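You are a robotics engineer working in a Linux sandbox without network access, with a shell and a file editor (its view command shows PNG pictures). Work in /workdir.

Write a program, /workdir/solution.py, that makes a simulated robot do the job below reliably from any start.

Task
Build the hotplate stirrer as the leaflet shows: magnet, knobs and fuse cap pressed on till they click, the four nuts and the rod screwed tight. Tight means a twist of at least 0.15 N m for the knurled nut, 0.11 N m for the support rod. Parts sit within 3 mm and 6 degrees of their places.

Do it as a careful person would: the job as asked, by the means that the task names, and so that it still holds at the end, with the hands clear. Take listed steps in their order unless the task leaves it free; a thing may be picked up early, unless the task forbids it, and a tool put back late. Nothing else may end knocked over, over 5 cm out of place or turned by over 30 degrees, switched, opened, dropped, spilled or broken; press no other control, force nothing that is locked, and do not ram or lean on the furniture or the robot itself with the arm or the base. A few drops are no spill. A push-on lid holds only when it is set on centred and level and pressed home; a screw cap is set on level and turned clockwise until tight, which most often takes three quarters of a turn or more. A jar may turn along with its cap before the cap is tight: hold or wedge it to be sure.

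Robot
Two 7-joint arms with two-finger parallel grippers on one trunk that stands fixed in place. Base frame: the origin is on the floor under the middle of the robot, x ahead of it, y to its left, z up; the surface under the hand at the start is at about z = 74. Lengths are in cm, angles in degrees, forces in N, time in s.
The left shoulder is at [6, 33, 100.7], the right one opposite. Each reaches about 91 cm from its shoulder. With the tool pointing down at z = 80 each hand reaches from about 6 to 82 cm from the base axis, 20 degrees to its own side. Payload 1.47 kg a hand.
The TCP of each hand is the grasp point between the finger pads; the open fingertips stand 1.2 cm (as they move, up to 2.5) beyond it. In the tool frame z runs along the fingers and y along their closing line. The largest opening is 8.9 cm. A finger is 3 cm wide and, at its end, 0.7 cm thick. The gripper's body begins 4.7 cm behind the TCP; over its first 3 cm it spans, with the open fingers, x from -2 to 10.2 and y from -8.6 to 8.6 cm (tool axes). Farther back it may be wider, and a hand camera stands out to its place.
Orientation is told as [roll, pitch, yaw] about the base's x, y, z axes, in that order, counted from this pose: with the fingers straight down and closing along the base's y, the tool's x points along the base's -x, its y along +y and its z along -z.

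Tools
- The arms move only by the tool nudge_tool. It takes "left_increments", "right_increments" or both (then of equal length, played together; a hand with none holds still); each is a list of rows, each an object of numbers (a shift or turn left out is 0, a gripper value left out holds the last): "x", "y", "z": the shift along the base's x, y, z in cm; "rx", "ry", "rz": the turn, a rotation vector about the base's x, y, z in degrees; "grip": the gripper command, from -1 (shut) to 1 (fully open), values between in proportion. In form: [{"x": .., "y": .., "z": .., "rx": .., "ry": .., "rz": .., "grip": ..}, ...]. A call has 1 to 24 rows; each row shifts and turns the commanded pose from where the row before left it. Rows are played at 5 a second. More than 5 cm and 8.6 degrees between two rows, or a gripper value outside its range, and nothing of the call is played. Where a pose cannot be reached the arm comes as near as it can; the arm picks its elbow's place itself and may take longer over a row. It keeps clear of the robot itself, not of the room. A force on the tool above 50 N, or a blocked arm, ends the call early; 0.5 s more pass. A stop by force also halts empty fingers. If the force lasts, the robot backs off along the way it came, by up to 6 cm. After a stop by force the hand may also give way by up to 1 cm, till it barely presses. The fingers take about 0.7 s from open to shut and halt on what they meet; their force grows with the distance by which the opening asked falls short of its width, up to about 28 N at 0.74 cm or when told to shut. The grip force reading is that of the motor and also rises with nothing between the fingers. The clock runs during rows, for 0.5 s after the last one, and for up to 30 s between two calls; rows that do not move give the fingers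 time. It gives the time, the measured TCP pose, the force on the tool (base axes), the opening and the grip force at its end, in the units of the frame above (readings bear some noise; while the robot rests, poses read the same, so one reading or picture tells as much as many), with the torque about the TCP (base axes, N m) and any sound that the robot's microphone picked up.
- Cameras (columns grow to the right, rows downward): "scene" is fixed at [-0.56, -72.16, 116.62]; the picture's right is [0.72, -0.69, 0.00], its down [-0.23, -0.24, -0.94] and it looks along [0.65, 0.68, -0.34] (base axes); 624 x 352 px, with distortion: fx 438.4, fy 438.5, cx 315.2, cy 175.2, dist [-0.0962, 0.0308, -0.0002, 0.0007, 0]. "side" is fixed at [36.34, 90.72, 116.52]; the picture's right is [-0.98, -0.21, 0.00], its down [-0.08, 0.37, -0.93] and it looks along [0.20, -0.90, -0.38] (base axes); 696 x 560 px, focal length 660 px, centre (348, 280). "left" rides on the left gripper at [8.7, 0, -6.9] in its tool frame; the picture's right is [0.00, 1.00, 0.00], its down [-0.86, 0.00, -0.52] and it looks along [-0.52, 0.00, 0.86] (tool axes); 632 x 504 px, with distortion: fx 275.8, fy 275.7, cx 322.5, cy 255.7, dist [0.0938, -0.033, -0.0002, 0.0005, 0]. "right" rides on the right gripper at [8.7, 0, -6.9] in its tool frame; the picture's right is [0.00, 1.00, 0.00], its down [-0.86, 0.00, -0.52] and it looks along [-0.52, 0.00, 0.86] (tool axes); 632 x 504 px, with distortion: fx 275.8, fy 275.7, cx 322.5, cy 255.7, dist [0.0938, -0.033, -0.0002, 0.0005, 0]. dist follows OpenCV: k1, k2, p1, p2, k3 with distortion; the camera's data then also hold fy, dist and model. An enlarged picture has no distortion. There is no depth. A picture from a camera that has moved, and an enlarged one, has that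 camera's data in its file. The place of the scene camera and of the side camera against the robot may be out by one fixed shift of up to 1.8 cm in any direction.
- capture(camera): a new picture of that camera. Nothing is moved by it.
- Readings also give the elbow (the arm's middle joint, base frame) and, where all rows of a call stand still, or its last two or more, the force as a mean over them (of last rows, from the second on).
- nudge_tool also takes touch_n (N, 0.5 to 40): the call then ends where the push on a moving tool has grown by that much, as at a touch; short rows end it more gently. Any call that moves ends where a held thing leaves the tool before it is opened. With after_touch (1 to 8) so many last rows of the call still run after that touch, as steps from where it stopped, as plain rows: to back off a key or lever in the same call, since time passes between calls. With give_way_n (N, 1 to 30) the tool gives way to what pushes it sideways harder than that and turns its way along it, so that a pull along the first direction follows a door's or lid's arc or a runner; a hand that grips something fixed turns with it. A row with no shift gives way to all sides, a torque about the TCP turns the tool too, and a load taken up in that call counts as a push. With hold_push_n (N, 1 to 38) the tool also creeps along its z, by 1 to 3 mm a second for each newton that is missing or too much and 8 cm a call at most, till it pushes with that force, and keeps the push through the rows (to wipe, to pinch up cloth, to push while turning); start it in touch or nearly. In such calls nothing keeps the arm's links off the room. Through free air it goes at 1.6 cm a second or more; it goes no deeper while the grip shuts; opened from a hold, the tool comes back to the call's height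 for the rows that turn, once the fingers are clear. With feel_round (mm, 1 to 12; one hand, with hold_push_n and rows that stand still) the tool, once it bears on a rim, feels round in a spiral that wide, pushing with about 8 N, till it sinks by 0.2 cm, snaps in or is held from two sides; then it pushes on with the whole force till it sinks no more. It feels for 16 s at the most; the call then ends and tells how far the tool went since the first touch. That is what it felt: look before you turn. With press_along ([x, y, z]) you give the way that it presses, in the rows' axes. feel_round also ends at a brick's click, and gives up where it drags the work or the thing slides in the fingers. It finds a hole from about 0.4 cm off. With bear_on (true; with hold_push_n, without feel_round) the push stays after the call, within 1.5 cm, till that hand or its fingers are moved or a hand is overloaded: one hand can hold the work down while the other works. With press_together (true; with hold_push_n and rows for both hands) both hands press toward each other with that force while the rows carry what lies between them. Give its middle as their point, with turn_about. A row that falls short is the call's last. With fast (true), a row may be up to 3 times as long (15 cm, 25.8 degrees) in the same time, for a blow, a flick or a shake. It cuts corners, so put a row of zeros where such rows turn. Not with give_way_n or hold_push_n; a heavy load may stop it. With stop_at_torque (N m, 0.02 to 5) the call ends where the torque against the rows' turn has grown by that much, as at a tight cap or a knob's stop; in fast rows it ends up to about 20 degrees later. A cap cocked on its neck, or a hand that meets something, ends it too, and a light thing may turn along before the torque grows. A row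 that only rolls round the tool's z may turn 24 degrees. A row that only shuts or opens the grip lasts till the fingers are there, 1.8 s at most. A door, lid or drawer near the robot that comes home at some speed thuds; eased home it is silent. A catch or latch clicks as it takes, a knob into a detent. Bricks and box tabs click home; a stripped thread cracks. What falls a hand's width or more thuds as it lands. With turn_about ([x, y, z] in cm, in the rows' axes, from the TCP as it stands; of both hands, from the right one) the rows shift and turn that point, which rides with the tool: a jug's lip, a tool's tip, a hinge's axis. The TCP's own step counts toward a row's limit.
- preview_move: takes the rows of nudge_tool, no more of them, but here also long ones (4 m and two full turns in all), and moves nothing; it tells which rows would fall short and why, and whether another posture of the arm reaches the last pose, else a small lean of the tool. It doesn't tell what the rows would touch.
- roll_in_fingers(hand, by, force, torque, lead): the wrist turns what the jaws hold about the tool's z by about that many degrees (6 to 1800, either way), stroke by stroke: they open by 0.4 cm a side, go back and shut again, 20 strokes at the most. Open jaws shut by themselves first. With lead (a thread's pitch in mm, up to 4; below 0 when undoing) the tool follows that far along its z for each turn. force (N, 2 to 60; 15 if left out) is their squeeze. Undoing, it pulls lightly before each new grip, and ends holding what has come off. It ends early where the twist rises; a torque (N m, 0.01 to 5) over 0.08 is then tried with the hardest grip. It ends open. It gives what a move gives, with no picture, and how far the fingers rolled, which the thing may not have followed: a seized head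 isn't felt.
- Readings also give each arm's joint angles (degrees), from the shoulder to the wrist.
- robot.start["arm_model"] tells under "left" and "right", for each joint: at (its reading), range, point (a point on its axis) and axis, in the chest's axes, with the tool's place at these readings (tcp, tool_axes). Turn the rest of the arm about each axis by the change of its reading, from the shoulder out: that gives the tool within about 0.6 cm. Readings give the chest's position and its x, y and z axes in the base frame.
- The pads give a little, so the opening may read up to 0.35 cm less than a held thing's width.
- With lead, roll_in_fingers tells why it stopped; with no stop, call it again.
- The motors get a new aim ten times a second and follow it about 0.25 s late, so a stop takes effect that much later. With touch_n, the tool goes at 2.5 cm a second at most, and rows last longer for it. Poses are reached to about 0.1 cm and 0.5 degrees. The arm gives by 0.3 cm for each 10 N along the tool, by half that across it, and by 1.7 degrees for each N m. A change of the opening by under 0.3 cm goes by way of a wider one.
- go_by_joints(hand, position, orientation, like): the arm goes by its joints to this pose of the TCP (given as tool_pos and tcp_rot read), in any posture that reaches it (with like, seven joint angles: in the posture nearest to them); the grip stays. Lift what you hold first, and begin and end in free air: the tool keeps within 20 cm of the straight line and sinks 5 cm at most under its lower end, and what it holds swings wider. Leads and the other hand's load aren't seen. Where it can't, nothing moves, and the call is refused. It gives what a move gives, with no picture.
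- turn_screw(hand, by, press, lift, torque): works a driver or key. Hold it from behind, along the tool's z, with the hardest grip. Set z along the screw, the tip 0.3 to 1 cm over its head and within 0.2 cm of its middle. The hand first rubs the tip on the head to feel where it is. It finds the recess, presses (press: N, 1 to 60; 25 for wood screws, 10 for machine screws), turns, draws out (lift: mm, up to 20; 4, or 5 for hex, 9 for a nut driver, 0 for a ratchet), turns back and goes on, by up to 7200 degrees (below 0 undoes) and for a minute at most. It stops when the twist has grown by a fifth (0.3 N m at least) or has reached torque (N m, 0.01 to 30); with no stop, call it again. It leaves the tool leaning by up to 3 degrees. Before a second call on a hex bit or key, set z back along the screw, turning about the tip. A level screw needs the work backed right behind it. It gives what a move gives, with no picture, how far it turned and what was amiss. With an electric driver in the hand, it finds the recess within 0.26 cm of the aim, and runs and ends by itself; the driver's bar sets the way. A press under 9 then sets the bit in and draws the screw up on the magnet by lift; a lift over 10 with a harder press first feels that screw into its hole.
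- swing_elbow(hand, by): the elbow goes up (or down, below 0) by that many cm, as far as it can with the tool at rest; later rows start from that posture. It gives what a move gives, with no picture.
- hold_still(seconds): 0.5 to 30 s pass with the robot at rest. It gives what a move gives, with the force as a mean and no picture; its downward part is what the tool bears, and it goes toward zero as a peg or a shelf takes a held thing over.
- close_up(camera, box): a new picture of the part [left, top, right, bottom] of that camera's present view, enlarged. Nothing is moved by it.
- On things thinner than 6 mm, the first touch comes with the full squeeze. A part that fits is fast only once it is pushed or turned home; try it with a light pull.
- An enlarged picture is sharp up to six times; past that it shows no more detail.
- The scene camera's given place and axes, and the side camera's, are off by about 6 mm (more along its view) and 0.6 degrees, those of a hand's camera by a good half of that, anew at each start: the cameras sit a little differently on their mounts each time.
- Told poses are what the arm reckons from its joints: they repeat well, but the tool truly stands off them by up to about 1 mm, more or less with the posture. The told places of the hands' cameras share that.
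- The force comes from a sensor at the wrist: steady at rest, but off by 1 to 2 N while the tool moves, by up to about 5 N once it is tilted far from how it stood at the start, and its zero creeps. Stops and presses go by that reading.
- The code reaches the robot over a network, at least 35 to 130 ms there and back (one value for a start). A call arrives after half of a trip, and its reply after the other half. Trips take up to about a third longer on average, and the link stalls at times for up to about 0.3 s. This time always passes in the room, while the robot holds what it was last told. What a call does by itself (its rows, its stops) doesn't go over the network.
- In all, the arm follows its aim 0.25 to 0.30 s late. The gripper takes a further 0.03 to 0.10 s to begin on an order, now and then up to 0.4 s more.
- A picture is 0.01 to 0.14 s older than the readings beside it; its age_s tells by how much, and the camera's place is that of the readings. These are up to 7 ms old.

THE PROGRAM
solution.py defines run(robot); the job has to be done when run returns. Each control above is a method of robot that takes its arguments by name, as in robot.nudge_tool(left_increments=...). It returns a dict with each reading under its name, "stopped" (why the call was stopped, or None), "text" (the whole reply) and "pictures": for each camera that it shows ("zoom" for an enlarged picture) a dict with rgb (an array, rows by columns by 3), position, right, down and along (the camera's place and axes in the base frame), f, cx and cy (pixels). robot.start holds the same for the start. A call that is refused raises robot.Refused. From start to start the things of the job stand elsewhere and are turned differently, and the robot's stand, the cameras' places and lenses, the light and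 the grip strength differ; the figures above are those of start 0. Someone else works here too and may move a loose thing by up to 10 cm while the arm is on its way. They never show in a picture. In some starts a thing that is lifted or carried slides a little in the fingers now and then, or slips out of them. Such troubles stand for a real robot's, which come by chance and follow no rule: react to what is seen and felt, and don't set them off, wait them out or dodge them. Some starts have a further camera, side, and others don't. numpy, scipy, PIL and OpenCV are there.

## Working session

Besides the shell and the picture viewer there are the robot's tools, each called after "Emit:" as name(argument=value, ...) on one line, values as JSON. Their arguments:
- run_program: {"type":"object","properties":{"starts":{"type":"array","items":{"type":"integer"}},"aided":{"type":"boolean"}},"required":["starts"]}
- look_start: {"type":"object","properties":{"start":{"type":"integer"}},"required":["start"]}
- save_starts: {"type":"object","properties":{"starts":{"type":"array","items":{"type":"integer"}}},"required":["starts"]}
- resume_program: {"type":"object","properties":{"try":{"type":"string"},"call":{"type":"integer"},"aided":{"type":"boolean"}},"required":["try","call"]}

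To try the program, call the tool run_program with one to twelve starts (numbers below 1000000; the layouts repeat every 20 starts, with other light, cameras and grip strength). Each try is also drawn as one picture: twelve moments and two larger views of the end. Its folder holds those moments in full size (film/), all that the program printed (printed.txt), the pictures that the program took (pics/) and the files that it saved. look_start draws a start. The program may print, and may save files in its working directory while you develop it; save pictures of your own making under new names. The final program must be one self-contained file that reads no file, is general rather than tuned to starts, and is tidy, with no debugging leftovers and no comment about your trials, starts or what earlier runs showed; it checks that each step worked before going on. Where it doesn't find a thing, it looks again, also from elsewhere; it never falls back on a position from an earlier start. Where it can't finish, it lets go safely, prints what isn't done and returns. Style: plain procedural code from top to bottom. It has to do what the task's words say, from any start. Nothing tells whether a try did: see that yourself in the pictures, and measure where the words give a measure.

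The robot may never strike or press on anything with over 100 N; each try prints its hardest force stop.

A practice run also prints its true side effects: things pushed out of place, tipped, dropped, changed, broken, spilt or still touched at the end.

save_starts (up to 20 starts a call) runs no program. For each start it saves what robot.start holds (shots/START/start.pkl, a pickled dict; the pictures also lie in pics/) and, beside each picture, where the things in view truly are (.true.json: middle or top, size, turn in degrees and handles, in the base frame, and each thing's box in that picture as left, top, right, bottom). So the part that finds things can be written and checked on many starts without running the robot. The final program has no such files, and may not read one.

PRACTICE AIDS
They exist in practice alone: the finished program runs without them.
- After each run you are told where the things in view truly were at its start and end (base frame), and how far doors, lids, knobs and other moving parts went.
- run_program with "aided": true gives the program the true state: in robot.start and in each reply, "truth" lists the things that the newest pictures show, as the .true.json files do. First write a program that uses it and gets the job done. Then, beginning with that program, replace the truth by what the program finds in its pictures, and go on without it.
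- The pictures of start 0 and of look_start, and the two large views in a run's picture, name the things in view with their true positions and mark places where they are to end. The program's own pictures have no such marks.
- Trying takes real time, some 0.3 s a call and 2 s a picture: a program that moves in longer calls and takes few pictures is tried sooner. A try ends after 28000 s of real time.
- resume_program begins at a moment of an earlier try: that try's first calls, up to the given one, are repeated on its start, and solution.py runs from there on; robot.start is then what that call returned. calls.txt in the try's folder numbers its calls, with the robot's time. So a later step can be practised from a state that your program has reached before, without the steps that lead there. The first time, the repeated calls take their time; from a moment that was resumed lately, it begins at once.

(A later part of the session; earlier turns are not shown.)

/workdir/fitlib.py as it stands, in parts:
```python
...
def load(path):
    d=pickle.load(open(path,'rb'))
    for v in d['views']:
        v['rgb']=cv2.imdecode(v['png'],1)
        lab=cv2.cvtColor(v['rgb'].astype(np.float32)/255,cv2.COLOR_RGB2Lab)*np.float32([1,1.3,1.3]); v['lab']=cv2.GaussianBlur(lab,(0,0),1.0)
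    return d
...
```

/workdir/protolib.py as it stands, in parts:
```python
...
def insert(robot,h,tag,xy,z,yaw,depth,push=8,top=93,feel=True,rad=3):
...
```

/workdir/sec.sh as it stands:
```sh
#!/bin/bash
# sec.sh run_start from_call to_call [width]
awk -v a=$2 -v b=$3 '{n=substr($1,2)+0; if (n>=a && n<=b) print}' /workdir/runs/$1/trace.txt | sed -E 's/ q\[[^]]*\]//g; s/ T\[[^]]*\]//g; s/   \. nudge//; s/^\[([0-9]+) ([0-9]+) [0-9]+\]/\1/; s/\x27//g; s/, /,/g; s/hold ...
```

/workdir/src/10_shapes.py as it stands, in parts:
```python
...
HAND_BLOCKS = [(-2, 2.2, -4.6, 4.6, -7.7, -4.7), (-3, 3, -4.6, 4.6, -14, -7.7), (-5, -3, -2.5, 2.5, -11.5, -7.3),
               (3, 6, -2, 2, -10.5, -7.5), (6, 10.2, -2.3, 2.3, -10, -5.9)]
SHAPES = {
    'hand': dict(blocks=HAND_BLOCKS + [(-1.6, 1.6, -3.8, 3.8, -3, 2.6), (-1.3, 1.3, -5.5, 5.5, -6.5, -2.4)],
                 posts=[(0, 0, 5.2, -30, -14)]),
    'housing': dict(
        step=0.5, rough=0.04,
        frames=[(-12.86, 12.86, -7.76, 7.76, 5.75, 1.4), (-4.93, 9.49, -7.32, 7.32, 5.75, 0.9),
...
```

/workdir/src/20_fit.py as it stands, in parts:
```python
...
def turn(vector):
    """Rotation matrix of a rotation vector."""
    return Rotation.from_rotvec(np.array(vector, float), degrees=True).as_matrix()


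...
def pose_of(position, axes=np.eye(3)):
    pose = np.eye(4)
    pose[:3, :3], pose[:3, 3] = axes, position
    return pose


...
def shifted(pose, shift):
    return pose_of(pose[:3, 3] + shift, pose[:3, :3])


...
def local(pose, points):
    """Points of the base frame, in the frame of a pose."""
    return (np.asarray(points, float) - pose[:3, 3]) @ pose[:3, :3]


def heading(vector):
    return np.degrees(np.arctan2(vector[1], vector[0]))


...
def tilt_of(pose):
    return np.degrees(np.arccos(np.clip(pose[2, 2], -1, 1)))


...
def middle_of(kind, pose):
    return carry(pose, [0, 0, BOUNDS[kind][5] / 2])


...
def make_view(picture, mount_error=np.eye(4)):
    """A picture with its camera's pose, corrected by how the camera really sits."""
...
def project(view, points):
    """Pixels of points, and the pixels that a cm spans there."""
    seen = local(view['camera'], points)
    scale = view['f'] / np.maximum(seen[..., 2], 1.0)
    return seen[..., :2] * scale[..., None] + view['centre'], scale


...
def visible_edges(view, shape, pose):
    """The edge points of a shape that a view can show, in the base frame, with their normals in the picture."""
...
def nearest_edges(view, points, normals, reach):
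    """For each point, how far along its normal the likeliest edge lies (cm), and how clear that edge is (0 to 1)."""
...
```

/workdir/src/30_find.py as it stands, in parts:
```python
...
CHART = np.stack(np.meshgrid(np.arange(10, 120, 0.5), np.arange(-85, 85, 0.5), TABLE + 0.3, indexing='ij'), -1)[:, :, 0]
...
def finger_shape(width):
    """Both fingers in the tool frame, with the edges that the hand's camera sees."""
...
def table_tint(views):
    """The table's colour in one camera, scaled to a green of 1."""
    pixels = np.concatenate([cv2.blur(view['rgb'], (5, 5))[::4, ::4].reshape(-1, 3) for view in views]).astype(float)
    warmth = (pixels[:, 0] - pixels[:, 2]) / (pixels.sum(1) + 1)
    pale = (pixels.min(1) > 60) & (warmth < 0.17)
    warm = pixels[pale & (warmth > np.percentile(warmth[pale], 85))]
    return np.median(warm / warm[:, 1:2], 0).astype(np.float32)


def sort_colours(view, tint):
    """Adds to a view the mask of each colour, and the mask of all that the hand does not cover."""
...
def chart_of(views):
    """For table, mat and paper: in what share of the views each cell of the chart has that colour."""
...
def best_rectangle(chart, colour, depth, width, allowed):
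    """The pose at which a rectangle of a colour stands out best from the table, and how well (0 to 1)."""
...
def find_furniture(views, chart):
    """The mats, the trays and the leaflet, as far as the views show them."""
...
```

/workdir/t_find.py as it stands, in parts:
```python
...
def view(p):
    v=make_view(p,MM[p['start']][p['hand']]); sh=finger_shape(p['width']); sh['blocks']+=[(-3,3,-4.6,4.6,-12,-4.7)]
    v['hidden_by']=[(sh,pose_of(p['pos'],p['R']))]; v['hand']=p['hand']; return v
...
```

```bash
cd /workdir; grep -v '   \. ' runs/024_start126/trace.txt | cut -c1-300 | head -70; cat runs/024_start126/printed.txt
```

```text
[0 0 0] set_housing
[5 9 13] ease left
[18 27 105] survey plates mat(62,37) parts mat(60,-21) tray(88,63) tray(88,-48) leaflet(84,5) housing(66,7) top(70,28) shield(53,45) heater(70,45) rod(56,24) fuse(58,32) board(66,-31) panel(81,-28) magnet(58,-18) motor(67,-14) red knob(41,-9) blue knob(66,-6) nut(44,-20) nut(44,13) nut(42,2) nut(41,
[23 63 154] inspect #1 housing [65.53  7.29 78.87] yaw 177.3 tilt 0.0 support 0.35 moved [-0.11  0.12  0.36] TRUE [61.1, 7.3, 78.7] -2 T0
[40 100 224] survey plates mat(62,37) parts mat(60,-21) tray(88,63) tray(88,-48) leaflet(84,5) top(70,28) shield(53,45) heater(70,45) rod(56,24) fuse(58,32) board(66,-31) panel(81,-28) magnet(58,-18) motor(67,-14) red knob(41,-9) blue knob(66,-6) nut(44,-20) nut(44,13) nut(42,2) nut(41,21) cap(42,38
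[45 114 251] inspect #2 housing [61.2   7.54 78.76] yaw -2.3 tilt 0.0 support 0.65 moved [-0.04  0.24  0.06] TRUE [61.1, 7.3, 78.7] -2 T0
[45 114 252] housing_place [-10.   -1.5] cpu 1.3
[49 124 270] inspect #3 nut [43.67 13.17 74.92] yaw 0.2 tilt 0.0 support 0.98 moved [0.02 0.29 0.02] 
[49 124 270] set_aside nut
[49 124 271] plan left cost 0.6 lean 0 drop 0.00 take [43.63 13.13 77.31] w51 put [ 48.   -14.    77.31] w48 cpu 0.2
[49 124 271] pick nut
[52 132 280] TROUBLE in set_housing RuntimeError('the fingers missed the nut')
[52 132 280] recover
[52 132 280] let_go
[54 134 284] build_in ('fuse', 11.31, -5, 5.8, 8.0, 4)
[60 145 298] inspect #4 fuse [57.67 32.05 76.52] yaw 0.0 tilt 0.0 support 0.95 moved [-0.28  0.14  0.35] TRUE [57.7, 31.9, 76.2] 2 T0
[60 145 298] plan left cost 0.9 lean 15 drop 0.00 take [57.3  32.59 79.72] w118 put [71.94  2.64 84.57] w147 cpu 0.3
[60 145 298] pick fuse
[63 150 305] lift
[64 152 308] put_in ('fuse', 11.31, -5, 5.8, 8.0, 4)
[67 158 320] check_hold #5 fuse [72.22  2.24 84.69] yaw 124.9 tilt 0.3 support 0.98 moved [-0.1   0.07 -0.02] TRUE [72.2, 2.1, 84.4] 2 T2
[68 158 322] track_housing #6 housing [61.14  7.64 78.64] yaw -2.4 tilt 0.0 support 0.84 moved [-0.07  0.08 -0.01] TRUE [61.1, 7.3, 78.7] -2 T0
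[78 175 357] check_hold #7 fuse [72.41  2.   84.8 ] yaw 125.4 tilt 0.3 support 0.98 moved [-0.02  0.01 -0.  ] TRUE [72.4, 1.8, 84.5] 2 T2
[79 175 360] track_housing #8 housing [61.08  7.65 78.62] yaw -2.3 tilt 0.0 support 0.79 moved [-0.06  0.01 -0.02] TRUE [61.1, 7.3, 78.7] -2 T0
[86 185 385] check_hold #9 fuse [72.26  2.17 84.75] yaw 125.4 tilt 0.8 support 0.91 moved [0.01 0.   0.  ] TRUE [72.3, 1.9, 84.5] 1 T3
[87 185 387] track_housing #10 housing [61.09  7.67 78.62] yaw -2.3 tilt 0.1 support 0.79 moved [ 0.01  0.01 -0.  ] TRUE [61.1, 7.3, 78.7] -2 T0
[92 203 430] let_go
[95 206 437] seen_home #11 fuse [72.18  2.18 81.31] yaw 125.4 tilt 0.6 support 0.94 moved [-0.01 -0.03 -0.05] TRUE [72.3, 1.9, 81.4] 2 T0
[95 206 437] DONE fuse
[95 206 437] build_in ('board', -9.0, 0, 3.6, 4.5, 6)
[100 216 457] inspect #12 board [ 65.99 -31.2   77.42] yaw -23.7 tilt 0.0 support 0.78 moved [-0.02  0.03  0.06] TRUE [65.9, -31.2, 77.3] -24 T0
[100 216 458] plan right cost 0.1 lean 0 drop 0.00 take [ 65.99 -31.2   78.78] w115 put [52.1   8.03 80.8 ] w134 cpu 0.7
[100 216 458] pick board
[106 226 473] lift
[107 228 476] put_in ('board', -9.0, 0, 3.6, 4.5, 6)
[110 233 490] check_hold #13 board [52.17  8.11 81.93] yaw -2.2 tilt 0.1 support 0.79 moved [ 0.08 -0.01 -0.09] TRUE [52.1, 8.1, 81.9] -2 T0
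[111 233 492] track_housing #14 housing [61.25  7.61 78.63] yaw -3.1 tilt 0.0 support 0.45 moved [ 0.16 -0.05  0.01] TRUE [61.1, 7.3, 78.7] -2 T0
[120 248 523] let_go
[123 250 529] seen_home #15 board [52.2   8.13 79.51] yaw -2.2 tilt 0.3 support 0.62 moved [-0.07  0.02  0.05] TRUE [52.1, 7.7, 79.5] -2 T0
[123 250 529] DONE board
[123 250 529] build_in ('motor', 2.11, 0, 1.4, 2.3, 8)
[127 256 541] inspect #16 motor [ 66.91 -14.39  76.68] yaw 0.0 tilt 0.0 support 0.90 moved [-0.1   0.08  0.15] TRUE [66.8, -14.4, 76.6] 55 T0
[127 256 541] plan right cost 0.9 lean 0 drop 0.00 take [ 66.91 -14.39  78.68] w64 put [63.36  7.5  79.47] w63 cpu 0.3
[127 256 541] pick motor
[136 268 559] lift
[137 269 562] put_in ('motor', 2.11, 0, 1.4, 2.3, 8)
[140 274 571] check_hold #17 motor [63.25  7.65 82.18] yaw -27.9 tilt 0.1 support 0.94 moved [-0.02  0.07  0.01] TRUE [63.2, 7.6, 82.2] 74 T0
[141 274 573] track_housing #18 housing [61.28  7.36 78.63] yaw -2.4 tilt 0.0 support 0.69 moved [ 0.03 -0.25 -0.01] TRUE [61.1, 7.3, 78.7] -2 T0
[148 284 593] let_go
[151 288 601] seen_home #19 motor [63.4   7.27 77.49] yaw -28.0 tilt 0.2 support 0.89 moved [ 0.   -0.    0.06] TRUE [63.4, 7.2, 77.5] 74 T0
[151 288 601] DONE motor
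[151 288 601] build_in ('cap', 11.31, -5, 7.5, 9.0, 16)
[156 299 624] inspect #20 cap [42.06 38.02 75.27] yaw 120.6 tilt 0.0 support 0.97 moved [-0.24  0.21 -0.03] TRUE [42.1, 37.9, 75.0] -107 T0
[156 299 624] plan None cpu 0.1
[156 299 624] set_aside cap
[156 299 625] plan left cost 0.2 lean 0 drop 0.00 take [42.01 38.07 77.04] w92 put [49.   33.5  77.64] w89 cpu 0.1
[156 299 625] pick cap
[162 309 645] lift
[163 310 650] set_down
[169 321 679] let_go
[171 324 684] build_in ('cap', 11.31, -5, 7.5, 9.0, 16)
[175 327 694] inspect #21 cap [48.96 33.4  75.96] yaw 0.0 tilt 0.0 support 0.96 moved [-0.06 -0.11  0.28] TRUE [49.0, 33.3, 75.6] -117 T0
[175 327 694] plan None cpu 0.1
[175 327 694] set_aside cap
[175 327 694] plan left cost 0.0 lean 0 drop 0.00 take [48.96 33.4  78.  ] w33 put [49.5  33.   77.64] w30 cpu 0.1
[175 327 694] pick cap
[181 338 709] lift
[182 339 713] set_down
[187 346 728] let_go
[189 348 733] build_in ('cap', 11.31, -5, 7.5, 9.0, 16)
setback: the fingers missed the nut
Stopped: the cap could not be built in. Not done: cap, panel, magnet, red knob, blue knob, shield, spacer, spacer, spacer, spacer, heater, nut, nut, nut, nut, top, rod
robot time 566, real 1208, cpu 81, calls 330, MB 226
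```

```bash
cd /workdir; ./sec.sh 024_start126 45 56 260; grep -o "calibrated.*" runs/024_start1*/trace.txt | sed 's/np.float32//g' | awk -F: '!s[$1]++' ; ls runs/024_start126/ runs/024_start126/pics | head -60
```

```text
45 inspect #2 housing [61.2   7.54 78.76] yaw -2.3 tilt 0.0 support 0.65 moved [-0.04  0.24  0.06] TRUE [61.1,7.3,78.7] -2 T0
45 housing_place [-10.   -1.5] cpu 1.3
46  9  l [43.58,12.85,85.88] [-0.2,-0.1,81.9] F[0.2,0.1,0.0] w8.89/0  
48  10  l [43.76,12.89,85.84] [0.3,-0.2,21.7] F[0.4,0.0,0.0] w8.89/0  
49 inspect #3 nut [43.67 13.17 74.92] yaw 0.2 tilt 0.0 support 0.98 moved [0.02 0.29 0.02] 
49 set_aside nut
49 plan left cost 0.6 lean 0 drop 0.00 take [43.63 13.13 77.31] w51 put [ 48.   -14.    77.31] w48 cpu 0.2
49 pick nut
50  3  l [43.6,13.13,80.78] [0.0,0.3,22.8] F[0.4,-0.1,-0.3] w3.31/0  
51  10 {touch_n: 4} l [43.62,13.12,77.29] [0.1,0.3,22.8] F[0.4,0.1,-0.1] w3.31/0  
52  1  l [43.68,13.13,77.42] [-0.2,0.0,22.6] F[0.12,0.6,2.69] w0.00/19  
52 TROUBLE in set_housing RuntimeError(the fingers missed the nut)
52 recover
52 let_go
53  1  l [43.66,13.18,77.49] [-0.3,-0.1,22.6] F[0.26,0.66,3.57] w0.76/0  
54  5  l [43.61,13.13,81.34] [-0.2,0.0,22.6] F[0.3,-0.1,-0.3] w0.80/0  
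54 build_in (fuse,11.31,-5,5.8,8.0,4)
55  15  l [57.98,31.95,97.17] [0.1,0.3,28.6] F[0.0,-0.7,0.0] w0.80/0  
56  5  l [57.84,31.88,87.16] [0.1,-0.4,29.0] F[0.3,0.2,-0.1] w0.80/0  
runs/024_start120/trace.txt:calibrated {'left': (0.9928058), 'right': (0.984)} cpu 26.2
runs/024_start121/trace.txt:calibrated {'left': (0.9594558), 'right': (1.0)} cpu 22.4
runs/024_start122/trace.txt:calibrated {'left': (0.9925926), 'right': (0.9844961)} cpu 25.5
runs/024_start123/trace.txt:calibrated {'left': (0.9925926), 'right': (0.98630136)} cpu 24.5
runs/024_start124/trace.txt:calibrated {'left': (0.99248123), 'right': (0.99310344)} cpu 26.4
runs/024_start125/trace.txt:calibrated {'left': (0.97959185), 'right': (0.9655172)} cpu 25.0
runs/024_start126/trace.txt:calibrated {'left': (0.9698019), 'right': (0.98571426)} cpu 28.2
runs/024_start127/trace.txt:calibrated {'left': (0.97727275), 'right': (0.93846154)} cpu 25.1
runs/024_start128/trace.txt:calibrated {'left': (0.98949623), 'right': (0.98657715)} cpu 27.5
runs/024_start129/trace.txt:calibrated {'left': (1.0), 'right': (0.9569902)} cpu 26.3
runs/024_start130/trace.txt:calibrated {'left': (0.97315437), 'right': (0.9848485)} cpu 26.3
runs/024_start133/trace.txt:calibrated {'left': (0.9541985), 'right': (1.0)} cpu 27.1
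runs/024_start126/:
calls.txt
film
film.png
fits
job_000_fuse.pkl
job_095_board.pkl
job_123_motor.pkl
job_151_cap.pkl
pics
printed.txt
solution.py
trace.txt

runs/024_start126/pics:
000_left.json
000_left.png
000_right.json
000_right.png
000_scene.json
000_scene.png
000_side.json
000_side.png
004_zoom.json
004_zoom.png
005_zoom.json
005_zoom.png
010_zoom.json
010_zoom.png
012_zoom.json
012_zoom.png
016_zoom.json
016_zoom.png
017_zoom.json
017_zoom.png
020_zoom.json
020_zoom.png
022_zoom.json
022_zoom.png
026_zoom.json
026_zoom.png
029_zoom.json
029_zoom.png
032_zoom.json
032_zoom.png
034_zoom.json
034_zoom.png
037_zoom.json
037_zoom.png
039_zoom.json
039_zoom.png
044_zoom.json
044_zoom.png
046_zoom.json
046_zoom.png
049_zoom.json
049_zoom.png
051_zoom.json
051_zoom.png
055_zoom.json
```

```bash
cd /workdir; head -12 runs/024_start121/trace.txt | grep -v '   \. ' | cut -c1-600; grep -v '   \. ' runs/024_start121/trace.txt | head -16 | cut -c1-500; ls runs/024_start121/pics | head -70 | tr '\n' ' '; cat fitlib.py; cat tmp/t_all.py
```

```text
[0 0 1] set_housing
[16 23 111] survey plates mat(60,35) parts mat(59,-22) tray(88,62) tray(88,-48) leaflet(63,-18) housing(63,8) top(69,27) shield(52,44) heater(69,44) rod(55,23) fuse(56,31) board(45,-14) red knob(46,-22) blue knob(45,5) nut(60,-18) nut(46,11) nut(54,-38) cap(42,31) spacer(56,-10) spacer(54,-30) spacer(88,24) calibrated {'left': np.float32(0.9594558), 'right': np.float32(1.0)} cpu 22.4
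[0 0 1] set_housing
[16 23 111] survey plates mat(60,35) parts mat(59,-22) tray(88,62) tray(88,-48) leaflet(63,-18) housing(63,8) top(69,27) shield(52,44) heater(69,44) rod(55,23) fuse(56,31) board(45,-14) red knob(46,-22) blue knob(45,5) nut(60,-18) nut(46,11) nut(54,-38) cap(42,31) spacer(56,-10) spacer(54,-30) spacer(88,24) calibrated {'left': np.float32(0.9594558), 'right': np.float32(1.0)} cpu 22.4
[21 54 152] inspect #1 housing [62.99  8.01 78.7 ] yaw -3.9 tilt 0.0 support 0.73 moved [ 0.03 -0.01 -0.01] TRUE [62.9, 8.1, 78.7] -4 T0
[21 54 158] housing_place [-12.   -1.5] cpu 1.1
[25 63 174] inspect #2 blue knob [44.66  4.7  75.1 ] yaw 0.0 tilt 0.0 support 0.93 moved [ 0.02  0.09 -0.2 ] TRUE [44.7, 4.8, 74.9] 68 T0
[25 63 174] set_aside blue knob
[25 63 175] plan left cost 1.0 lean 0 drop 0.00 take [44.71  4.7  76.91] w37 put [41.5  18.5  76.91] w52 cpu 0.2
[25 63 175] pick blue knob
[30 73 190] lift
[31 74 194] set_down
[37 84 218] let_go
[43 91 232] inspect #3 nut [45.71 11.38 74.81] yaw 60.6 tilt 0.0 support 0.99 moved [ 0.1   0.13 -0.09] 
[43 91 232] set_aside nut
[43 91 233] plan left cost 1.2 lean 0 drop 0.00 take [45.71 11.38 77.01] w43 put [49.5  -8.   77.31] w43 cpu 0.5
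[43 91 233] pick nut
[47 101 243] lift
000_left.json 000_left.png 000_right.json 000_right.png 000_scene.json 000_scene.png 000_side.json 000_side.png 004_zoom.json 004_zoom.png 005_zoom.json 005_zoom.png 007_zoom.json 007_zoom.png 010_zoom.json 010_zoom.png 014_zoom.json 014_zoom.png 015_zoom.json 015_zoom.png 017_zoom.json 017_zoom.png 020_zoom.json 020_zoom.png 024_zoom.json 024_zoom.png 027_zoom.json 027_zoom.png 030_zoom.json 030_zoom.png 032_zoom.json 032_zoom.png 052_zoom.json 052_zoom.png 055_zoom.json 055_zoom.png 086_zoom.json 086_zoom.png 089_zoom.json 089_zoom.png 093_zoom.json 093_zoom.png 096_zoom.json 096_zoom.png 111_zoom.json 111_zoom.png 112_zoom.json 112_zoom.png 123_zoom.json 123_zoom.png 125_zoom.json 125_zoom.png 127_zoom.json 127_zoom.png 140_zoom.json 140_zoom.png 141_zoom.json 141_zoom.png 152_zoom.json 152_zoom.png 157_zoom.json 157_zoom.png 160_zoom.json 160_zoom.png 162_zoom.json 162_zoom.png 164_zoom.json 164_zoom.png 168_zoom.json 168_zoom.png import pickle, numpy as np, cv2, glob
src=''.join(open(f).read() for f in sorted(glob.glob('/workdir/src/*.py')))
exec(src)
np.set_printoptions(precision=2,suppress=True,linewidth=200)
def load(path):
    d=pickle.load(open(path,'rb'))
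    for v in d['views']:
        v['rgb']=cv2.imdecode(v['png'],1)
        lab=cv2.cvtColor(v['rgb'].astype(np.float32)/255,cv2.COLOR_RGB2Lab)*np.float32([1,1.3,1.3]); v['lab']=cv2.GaussianBlur(lab,(0,0),1.0)
    return d
def draw(view,shape,pose,size=None):
    im=(255*(view['rgb']/255.)**.7).astype(np.uint8)
    P,N,_=visible_edges(view,shape,pose)
    if len(P)>=3:
        off,cl=nearest_edges(view,P,N,shape['rough']); px,sc=project(view,P)
        for p,o,c,s in zip(px,off,cl,sc):
            cv2.circle(im,tuple(int(v) for v in np.round(p*8)),9,(0,255,0) if c>.5 and abs(o)<1.3*max(shape['rough'],.8/s) else (255,0,255),-1,cv2.LINE_AA,3)
    return im if size is None else cv2.resize(im,size,interpolation=cv2.INTER_AREA)
def save(name,ims): cv2.imwrite('/workdir/tmp/'+name,np.hstack(ims)[...,::-1])
import sys; sys.path.insert(0,'/workdir')
from fitlib import *
pat=sys.argv[1:]
n=0
for f in sorted(sum([glob.glob('/workdir/runs/%s*/fits/*.pkl'%p) for p in pat],[])):
    d=pickle.load(open(f,'rb'))
    if d['tag']=='inspect' and d['truth'] and d['kind'] not in ('top','housing'):
        d=load(f); kind=d['kind']; pose,s=measure(d['views'],kind,d['guess'],2.0)
        if s<0.5: continue
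        t=d['truth']; tt=t['tilt'] if t['tilt']<135 else 180-t['tilt']
        e=middle_of(kind,pose)-t['centre']; n+=1
        level = centred(kind, middle_of(kind, pose), turn([0, 0, heading(pose[:3, 0])]))
        lp,ls=fit(d['views'],SHAPES[kind],level,[0.4,0.4,0.4,0.01,0.01,2],0.25)
        if 0.1<tilt_of(pose)<30 or abs(tt-tilt_of(pose))>1.5: print(f[14:],kind,e,'tilt %.1f true %.0f s %.2f level s %.2f'%(tilt_of(pose),tt,s,ls),middle_of(kind,lp)-t['centre'])
print(n)
```

```bash
cd /workdir; python3 - <<'E'
import cv2,numpy as np
r='runs/024_start121/pics/'
ims=[cv2.imread(r+n+'_zoom.png') for n in ['005','007','010','015','017','020']]
ims=[cv2.resize(i,(560,446)) for i in ims]
cv2.imwrite('tmp/a.png',np.vstack([np.hstack(ims[:3]),np.hstack(ims[3:])]))
E
```

```text
(no output)
```

View /workdir/tmp/a.png

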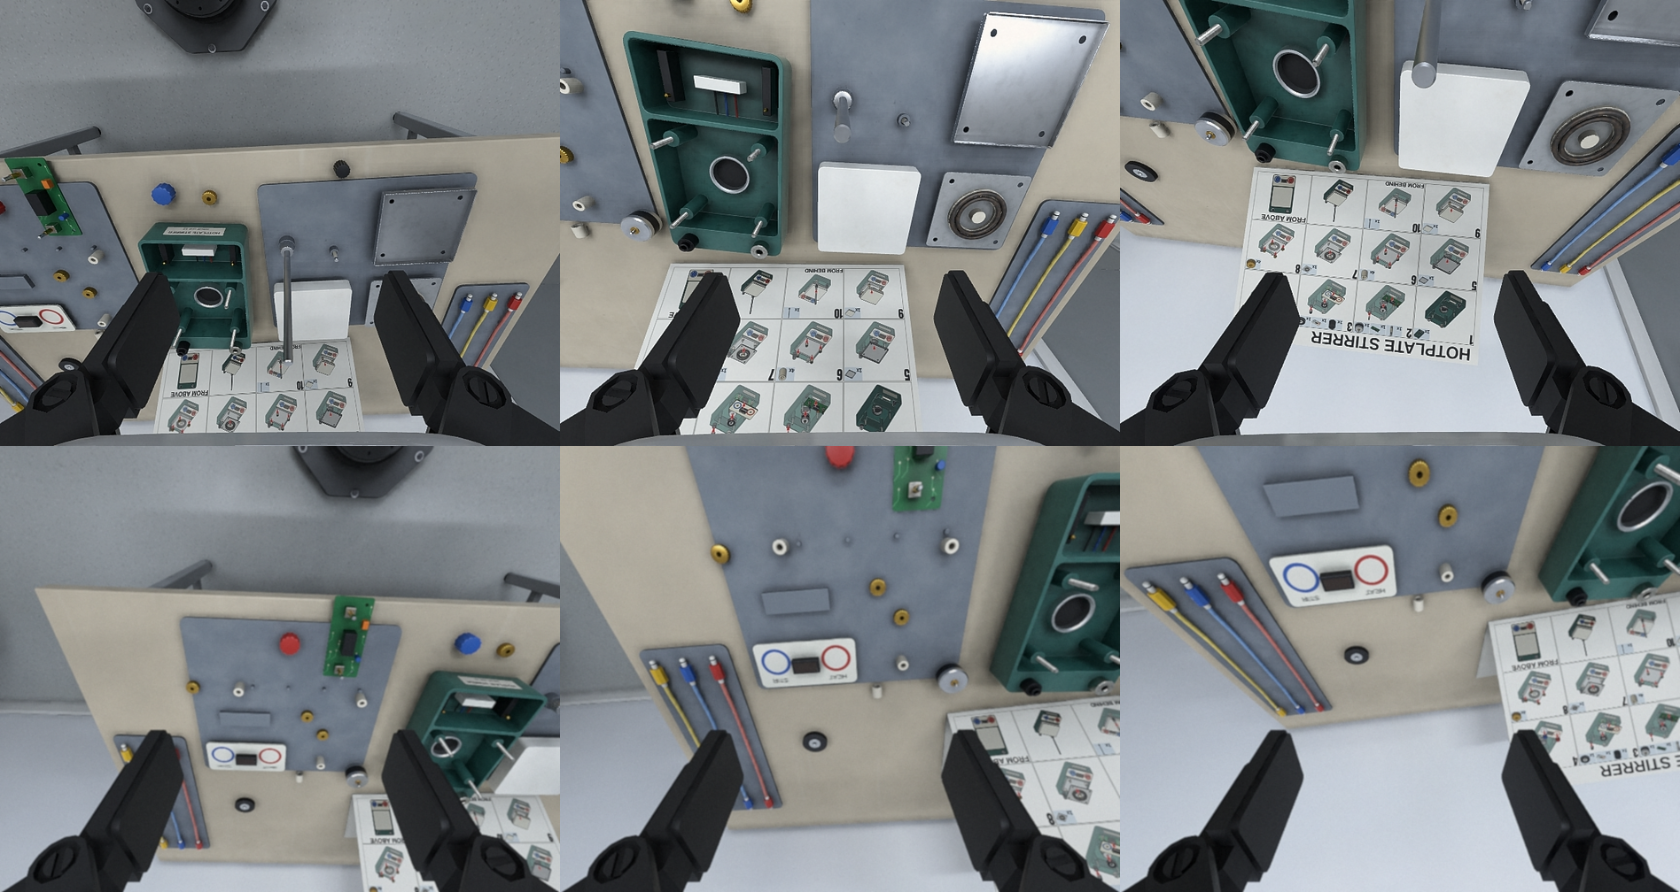

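View /workdir/runs/024_start126/fits/003_inspect_nut.jpg

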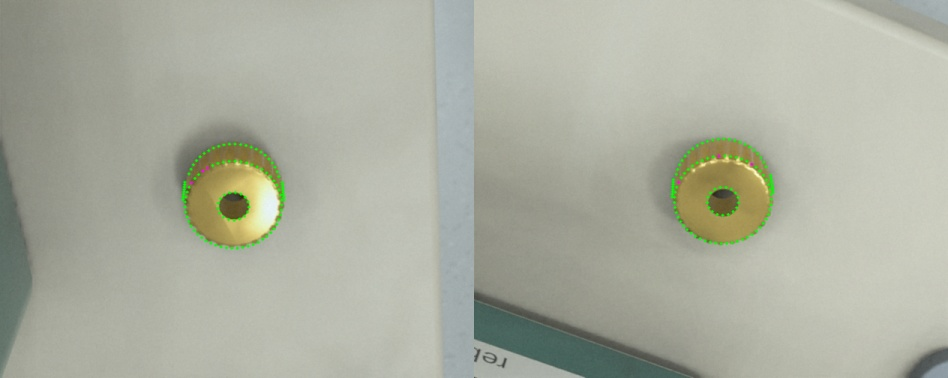

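```bash
cd /workdir; cat > tmp/t_err.py <<'E'
import sys; sys.path.insert(0,'/workdir')
from fitlib import *
import re
run=sys.argv[1]
for d in sorted(glob.glob('/workdir/runs/%s_*'%run)):
    hand='left'; res={'left':[], 'right':[]}
    for l in open(d+'/trace.txt'):
        m=re.search(r'\. (nudge|go_by) \d+ (\{.*\})? ?([lr]) \[',l)
        if m: hand='left' if m.group(3)=='l' else 'right'
        m=re.search(r'inspect #(\d+) ',l)
        if m:
            f=pickle.load(open(d+'/fits/%03d.pkl'%int(m.group(1)),'rb'))
            if f['truth'] and f['support']>.5 and f['kind'] in('motor','magnet','red knob','blue knob','cap','spacer','heater','top','shield') and tilt_of(f['pose'])<.5:
                res[hand].append(middle_of(f['kind'],f['pose'])-f['truth']['centre'])
    print(d[-3:],*['%s n%d mean %s sd %s max %s |'%(h[0],len(v),np.mean(v,0),np.std(v,0),np.abs(v).max(0)) for h,v in res.items() if v])
E
python3 tmp/t_err.py 024
```

```text
120 l n5 mean [-0.01  0.05  0.01] sd [0.05 0.03 0.05] max [0.08 0.09 0.08] | r n10 mean [-0.16  0.    0.22] sd [0.04 0.05 0.07] max [0.24 0.09 0.33] |
121 l n1 mean [-0.04 -0.1   0.2 ] sd [0. 0. 0.] max [0.04 0.1  0.2 ] |
122 l n6 mean [-0.1  -0.03 -0.05] sd [0.04 0.04 0.03] max [0.15 0.06 0.09] | r n7 mean [-0.04 -0.    0.18] sd [0.05 0.05 0.05] max [0.13 0.07 0.27] |
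123 l n5 mean [ 0.02 -0.05  0.01] sd [0.03 0.05 0.05] max [0.07 0.09 0.06] | r n6 mean [-0.15  0.06  0.01] sd [0.02 0.05 0.08] max [0.18 0.13 0.13] |
124 r n4 mean [ 0.05 -0.11  0.15] sd [0.1  0.06 0.04] max [0.15 0.21 0.2 ] |
125 l n7 mean [ 0.01  0.09 -0.08] sd [0.04 0.07 0.25] max [0.07 0.18 0.68] | r n6 mean [ 0.02 -0.05  0.2 ] sd [0.03 0.04 0.05] max [0.05 0.13 0.28] |
126 l n12 mean [-0.02  0.13  0.33] sd [0.04 0.03 0.03] max [0.08 0.18 0.38] | r n1 mean [0.11 0.01 0.08] sd [0. 0. 0.] max [0.11 0.01 0.08] |
127 l n2 mean [-0.08  0.18 -0.  ] sd [0.01 0.03 0.08] max [0.09 0.21 0.08] | r n11 mean [ 0.04  0.03 -0.13] sd [0.03 0.05 0.06] max [0.09 0.11 0.24] |
128 l n5 mean [ 0.02 -0.   -0.03] sd [0.06 0.07 0.05] max [0.11 0.11 0.12] | r n8 mean [-0.13 -0.06  0.19] sd [0.03 0.04 0.05] max [0.17 0.12 0.27] |
129 l n6 mean [-0.11 -0.04  0.01] sd [0.04 0.05 0.15] max [0.18 0.1  0.26] | r n8 mean [-0.06  0.07  0.05] sd [0.02 0.05 0.05] max [0.09 0.18 0.11] |
130 l n5 mean [ 0.01  0.02 -0.03] sd [0.04 0.03 0.02] max [0.06 0.06 0.07] | r n9 mean [-0.   -0.03  0.09] sd [0.03 0.03 0.06] max [0.07 0.07 0.21] |
133 l n5 mean [-0.09 -0.05  0.03] sd [0.05 0.09 0.13] max [0.19 0.15 0.26] | r n9 mean [0.05 0.08 0.07] sd [0.03 0.06 0.07] max [0.09 0.16 0.16] |
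```

```bash
cd /workdir; cat > tmp/t_mount.py <<'E'
import sys; sys.path.insert(0,'/workdir')
from fitlib import *
import re
from multiprocessing import Pool
def eqs(view, shape, pose, width):
    points, normals, _ = visible_edges(view, shape, pose)
    if len(points)<6: return None
    offset, clear = nearest_edges(view, points, normals, width)
    seen = local(view['camera'], points)
    push = np.column_stack([normals, -(normals * seen[:, :2]).sum(1) / seen[:, 2]]) @ view['camera'][:3, :3].T
    grain = max(shape['rough'], 0.8 / np.median(project(view, points)[1]))
    weight = clear / (1 + (offset / max(width, grain)) ** 2) ** 2 / (1.5 * grain) ** 2
    return points,push,weight,offset
PIV=np.array([0,0,1.0])
def one(d):
    hand='left'; res={'left':[], 'right':[]}
    for l in open(d+'/trace.txt'):
        m=re.search(r'\. (nudge|go_by) \d+ (\{.*\})? ?([lr]) \[',l)
        if m: hand='left' if m.group(3)=='l' else 'right'
        m=re.search(r'(inspect|track_housing) #(\d+) ',l)
        if m:
            f=load(d+'/fits/%03d.pkl'%int(m.group(2)))
            if f['truth'] and f['support']>.5 and f['kind'] in('housing','motor','magnet','red knob','blue knob','cap','spacer','heater','top','shield') and tilt_of(f['pose'])<.5:
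                res[hand].append(f)
    out=[]
    for h,fs in res.items():
        fs=fs[:24]
        if len(fs)<3: continue
        for f in fs:
            f['p']=shifted(f['pose'],f['truth']['centre']-middle_of(f['kind'],f['pose']))
            if f['kind']=='housing': f['p'][2,3]=74.0
            for lv in (74,74.6):
                if abs(f['p'][2,3]-lv)<.15: f['p'][2,3]=lv
            for v in f['views']: v['c0']=v['camera'].copy()
        x=np.zeros(6)
        for width in (.3,.2,.15,.1,.07,.05,.05):
            A=np.diag(1/np.r_[[.3]*3,np.radians([.6]*3)]**2); b=-A@x
            for f in fs:
                M=np.zeros((9,9)); g=np.zeros(9)
                for v in f['views']:
                    C=pose_of(PIV+x[:3],turn(np.degrees(x[3:])))@pose_of(-PIV)
                    v['camera']=v['tool']@C@np.linalg.inv(v['tool'])@v['c0']
                    e=eqs(v,SHAPES[f['kind']],f['p'],width)
                    if e is None: continue
                    P,push,w,off=e
                    w=w*min(1,30/len(P))
                    pt=push@v['tool'][:3,:3]; Pt=local(v['tool'],P)-PIV
                    J=np.column_stack([-pt,-np.cross(Pt,pt),push[:,:2],np.cross(P-f['p'][:3,3],push)[:,2]])
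                    M+=J.T@(J*w[:,None]); g+=J.T@(w*off)
                st=f['p'][:2,3]-(f['truth']['centre'][:2]); M[6:,6:]+=np.diag([1/.08**2,1/.08**2,100]); g[6:8]-=st/.08**2
                f['M'],f['g']=M,g
                K=M[:6,6:]@np.linalg.inv(M[6:,6:]); A+=M[:6,:6]-K@M[6:,:6]; b+=g[:6]-K@g[6:]
            s=np.linalg.solve(A,b); x+=s
            for f in fs:
                t=np.linalg.solve(f['M'][6:,6:],f['g'][6:]-f['M'][6:,:6]@s)
                f['p']=pose_of(f['p'][:3,3]+[t[0],t[1],0],turn([0,0,np.degrees(t[2])])@f['p'][:3,:3])
        E=np.array([f['p'][:2,3]-f['truth']['centre'][:2] for f in fs])
        out.append('%s %s n%d shift %s turn %s  xy mean %s sd %s'%(d[-3:],h[0],len(fs),x[:3],np.degrees(x[3:]),E.mean(0),E.std(0)))
    return out
for o in Pool(8).map(one,sorted(glob.glob('/workdir/runs/%s_*'%sys.argv[1]))): print('\n'.join(o))
E
nproc; time python3 tmp/t_mount.py 024
```

```text
2
120 l n13 shift [0.02 0.   0.02] turn [ 0.07 -0.03 -0.08]  xy mean [-0.01  0.05] sd [0.07 0.02]
120 r n24 shift [ 0.18  0.03 -0.09] turn [-0.25 -0.11 -0.01]  xy mean [-0.08  0.04] sd [0.03 0.03]
121 l n5 shift [0.09 0.03 0.03] turn [-0.13 -0.04  0.03]  xy mean [ 0.01 -0.03] sd [0.03 0.01]
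122 l n11 shift [ 0.04  0.05 -0.02] turn [ 0.26 -0.21  0.11]  xy mean [-0.06 -0.01] sd [0.04 0.03]
122 r n23 shift [ 0.15 -0.07 -0.01] turn [ 0.   -0.16 -0.01]  xy mean [-0.07 -0.04] sd [0.03 0.03]
123 l n13 shift [ 0.08 -0.01  0.  ] turn [-0.04 -0.25  0.26]  xy mean [ 0.05 -0.03] sd [0.04 0.03]
123 r n18 shift [ 0.07  0.03 -0.03] turn [-0.21 -0.32  0.08]  xy mean [-0.06  0.06] sd [0.03 0.04]
124 r n12 shift [ 0.07 -0.09  0.  ] turn [ 0.11  0.04 -0.21]  xy mean [ 0.04 -0.11] sd [0.02 0.03]
125 l n16 shift [ 0.06  0.04 -0.02] turn [ 0.12 -0.03 -0.26]  xy mean [0.04 0.05] sd [0.04 0.05]
125 r n17 shift [ 0.1  -0.08  0.01] turn [-0.07  0.02 -0.31]  xy mean [-0.03 -0.04] sd [0.03 0.02]
126 l n16 shift [ 0.16 -0.1   0.03] turn [-0.39  0.05  0.31]  xy mean [0.01 0.06] sd [0.04 0.05]
127 l n4 shift [ 0.11 -0.01 -0.03] turn [0.07 0.15 0.1 ]  xy mean [-0.06  0.02] sd [0.07 0.04]
127 r n24 shift [-0.05 -0.04 -0.06] turn [-0.08  0.01  0.14]  xy mean [ 0.02 -0.  ] sd [0.03 0.04]
128 l n13 shift [ 0.07 -0.03 -0.03] turn [ 0.17 -0.37 -0.02]  xy mean [ 0.07 -0.  ] sd [0.05 0.02]
128 r n20 shift [0.1  0.04 0.01] turn [0.06 0.12 0.15]  xy mean [-0.04 -0.04] sd [0.04 0.04]
129 l n13 shift [ 0.09 -0.06  0.02] turn [ 0.23 -0.23  0.39]  xy mean [-0.01 -0.05] sd [0.03 0.04]
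129 r n22 shift [0.04 0.07 0.03] turn [ 0.2  -0.17  0.03]  xy mean [-0.02  0.09] sd [0.03 0.04]
130 l n10 shift [ 0.02  0.01 -0.01] turn [ 0.04 -0.08 -0.21]  xy mean [0.02 0.01] sd [0.04 0.03]
130 r n24 shift [ 0.09 -0.06  0.01] turn [-0.12 -0.18 -0.12]  xy mean [-0.03 -0.04] sd [0.03 0.03]
133 l n10 shift [ 0.07 -0.06 -0.06] turn [-0.16  0.15 -0.33]  xy mean [-0.03 -0.03] sd [0.04 0.03]
133 r n24 shift [0.06 0.07 0.05] turn [ 0.14 -0.21  0.08]  xy mean [0.04 0.02] sd [0.03 0.04]
real	0m12.832s
user	0m22.167s
sys	0m2.438s
```

```bash
cd /workdir; cat runs/024_start121/pics/005_zoom.json; cat > tmp/t_survey.py <<'E'
import sys; sys.path.insert(0,'/workdir')
from fitlib import *
import json
def pic(p):
    j=json.load(open(p[:-4]+'.json')); j['rgb']=cv2.imread(p)[...,::-1].copy(); return j
def survey_views(d):
    ps=sorted(glob.glob(d+'/pics/*_zoom.png')); ps=[pic(p) for p in ps[:8]]
    ps=[p for p in ps if p['f']<320][:6]
    cam=pose_of([8.7,0,-6.9],Rotation.from_matrix(np.column_stack([[0,1,0],[-.857,0,-.515],[-.515,0,.857]])).as_matrix())
    views=[]
    for own in (ps[:3],ps[3:]):
        own=[make_view(p) for p in own]
        for v in own:
            v['tool']=v['camera']@np.linalg.inv(cam); v['hidden_by']=[(dict(blocks=finger_shape(8.88)['blocks']+HAND_BLOCKS[:2]),v['tool'])]
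        t=table_tint(own)
        for v in own: sort_colours(v,t)
        views+=own
    return views
if __name__=='__main__':
    ims=[]
    for d in sorted(glob.glob('/workdir/runs/%s*'%sys.argv[1])):
        views=survey_views(d); ch=chart_of(views)
        print(d[-3:],[(t['kind'],t['pose'][:2,3].round(1).tolist(),round(heading(t['pose'][:3,0]))) for t in find_furniture(views,ch)])
        ims.append((np.dstack([ch['table'],ch['mat'],ch['paper']])*255).astype(np.uint8)[::-1,::-1])
    while len(ims)%4: ims.append(ims[0]*0)
    cv2.imwrite('/workdir/tmp/a.png',np.vstack([np.hstack(ims[i:i+4]) for i in range(0,len(ims),4)])[...,::-1])
E
python3 tmp/t_survey.py 024
```

```text
{"position": [29.34, 23.41, 110.78], "right": [0.0416, 0.9992, 0.0006], "down": [0.8559, -0.036, 0.5158], "along": [0.5154, -0.021, -0.8567], "f": 290.2, "cx": 323.2, "cy": 255.4, "age_s": 0.033}120 [('plates mat', [53.8, 30.5], -3), ('parts mat', [56.5, -27.2], -1), ('tray', [82.2, 57.0], -1), ('tray', [82.2, -53.8], 0), ('leaflet', [80.7, 8.0], -9)]
121 [('plates mat', [59.9, 34.9], 0), ('parts mat', [58.9, -22.2], -1), ('tray', [87.2, 61.2], -1), ('tray', [87.8, -48.8], 0), ('leaflet', [82.1, 14.6], 3)]
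122 [('plates mat', [57.4, 32.2], 1), ('parts mat', [59.9, -26.3], 0), ('tray', [86.6, 57.2], 0), ('tray', [87.4, -53.7], 1), ('leaflet', [84.7, -0.8], 1)]
123 [('plates mat', [50.4, 41.5], 1), ('parts mat', [50.0, -15.9], 0), ('tray', [77.1, 66.5], 0), ('tray', [77.4, -43.2], 0), ('leaflet', [75.0, 9.0], 2)]
124 [('plates mat', [45.7, 24.7], 1), ('parts mat', [45.6, -30.7], 0), ('tray', [71.6, 52.4], 0), ('tray', [73.5, -57.8], 1), ('leaflet', [69.6, -2.6], 6)]
125 [('plates mat', [55.9, 31.0], 2), ('parts mat', [54.9, -26.1], 0), ('tray', [82.0, 56.8], 0), ('tray', [82.5, -53.2], 0), ('leaflet', [78.1, 10.3], -6)]
126 [('plates mat', [61.5, 36.7], 2), ('parts mat', [59.9, -20.9], 0), ('tray', [87.4, 62.8], 0), ('tray', [87.7, -48.1], 0), ('leaflet', [84.0, 5.5], -5)]
127 [('plates mat', [62.4, 20.5], 2), ('parts mat', [64.8, -36.0], 0), ('tray', [92.0, 47.5], 0), ('tray', [92.3, -63.3], 1), ('leaflet', [89.9, -2.0], 5)]
128 [('plates mat', [64.3, 30.3], 0), ('parts mat', [65.0, -26.1], 0), ('tray', [91.6, 57.2], 0), ('tray', [92.9, -53.0], 0), ('leaflet', [89.4, 10.2], 0)]
129 [('plates mat', [55.3, 30.8], 5), ('parts mat', [54.7, -25.5], 0), ('tray', [82.6, 56.2], 0), ('tray', [82.5, -52.3], 1), ('leaflet', [80.0, 9.1], -10)]
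130 [('plates mat', [56.0, 18.9], 0), ('parts mat', [54.8, -36.0], 0), ('tray', [83.0, 47.0], 0), ('tray', [82.5, -63.8], 0), ('leaflet', [79.6, 0.3], -14)]
133 [('plates mat', [64.4, 25.7], 4), ('parts mat', [65.1, -31.3], 1), ('tray', [92.4, 52.0], 0), ('tray', [92.6, -58.6], 0), ('leaflet', [90.4, -9.4], 6)]
```

View /workdir/tmp/a.png

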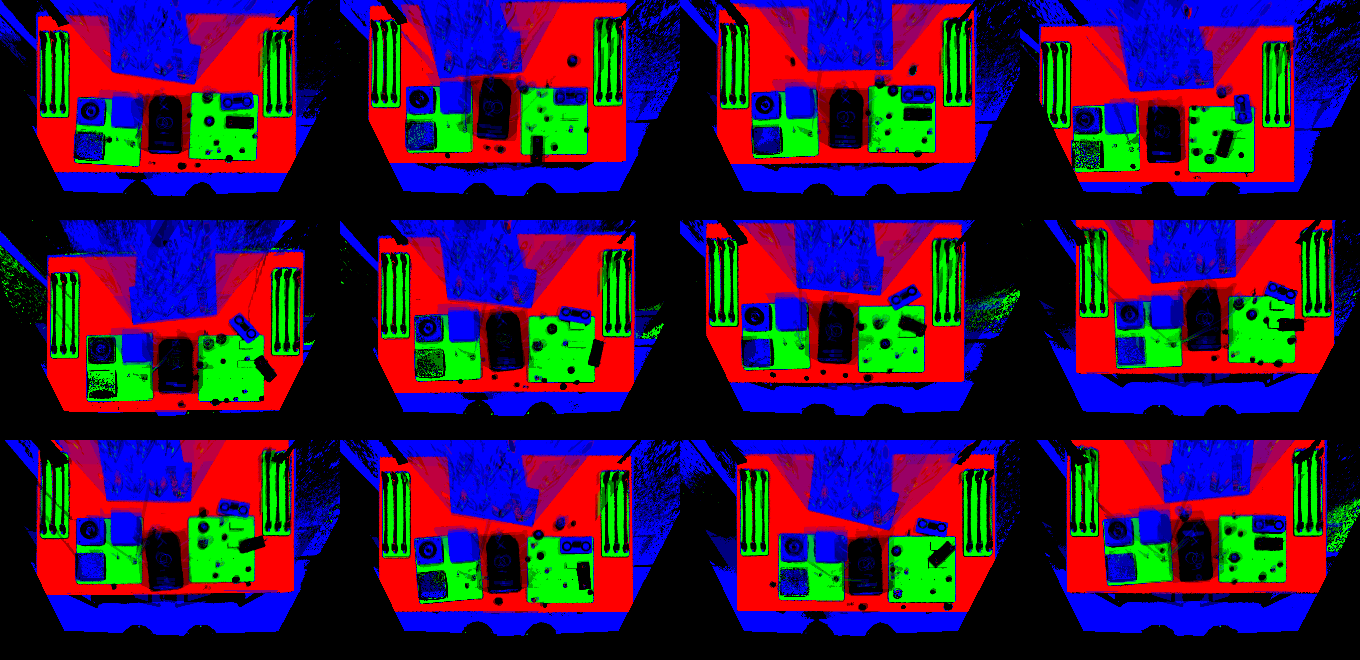

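```bash
cd /workdir; cat > tmp/t1.py <<'E'
import sys; sys.path.insert(0,'/workdir'); sys.path.insert(0,'/workdir/tmp')
from t_survey import *
job=pickle.load(open('runs/024_start121/job_099_board.pkl','rb'))
print(job['tint']); ch=job['chart']
views=survey_views('runs/024_start121'); print(table_tint(views[:3]),table_tint(views[3:]))
c2=chart_of(views)
x, y = CHART[..., 0], CHART[..., 1]
for c in (ch,c2):
    p,s=best_rectangle(c,'paper',12,42,(x > 60) & (x < 104) & (np.abs(y) < 25)); print(p[:3,3],heading(p[:3,0]),s)
print([ (t['kind'],t['pose'][:3,3],heading(t['pose'][:3,0]),tilt_of(t['pose'])) for t in job['things'] if t['kind']=='leaflet'])
cv2.imwrite('tmp/a.png',np.hstack([(np.dstack([c['table'],c['mat'],c['paper']])*255).astype(np.uint8)[::-1,::-1] for c in (ch,c2)])[...,::-1])
E
python3 tmp/t1.py
```

```text
{'left': array([1.03, 1.  , 0.92], dtype=float32), 'right': array([1.03, 1.  , 0.92], dtype=float32)}
[1.03 1.   0.92] [1.03 1.   0.92]
[ 70. -18.  74.] 0.0 0.28527072
[88. 15. 74.] 4.0 0.29116508
[('leaflet', array([ 63.49, -17.7 ,  74.  ]), np.float64(-1.32503132478613), np.float64(0.0001427615743657724))]
```

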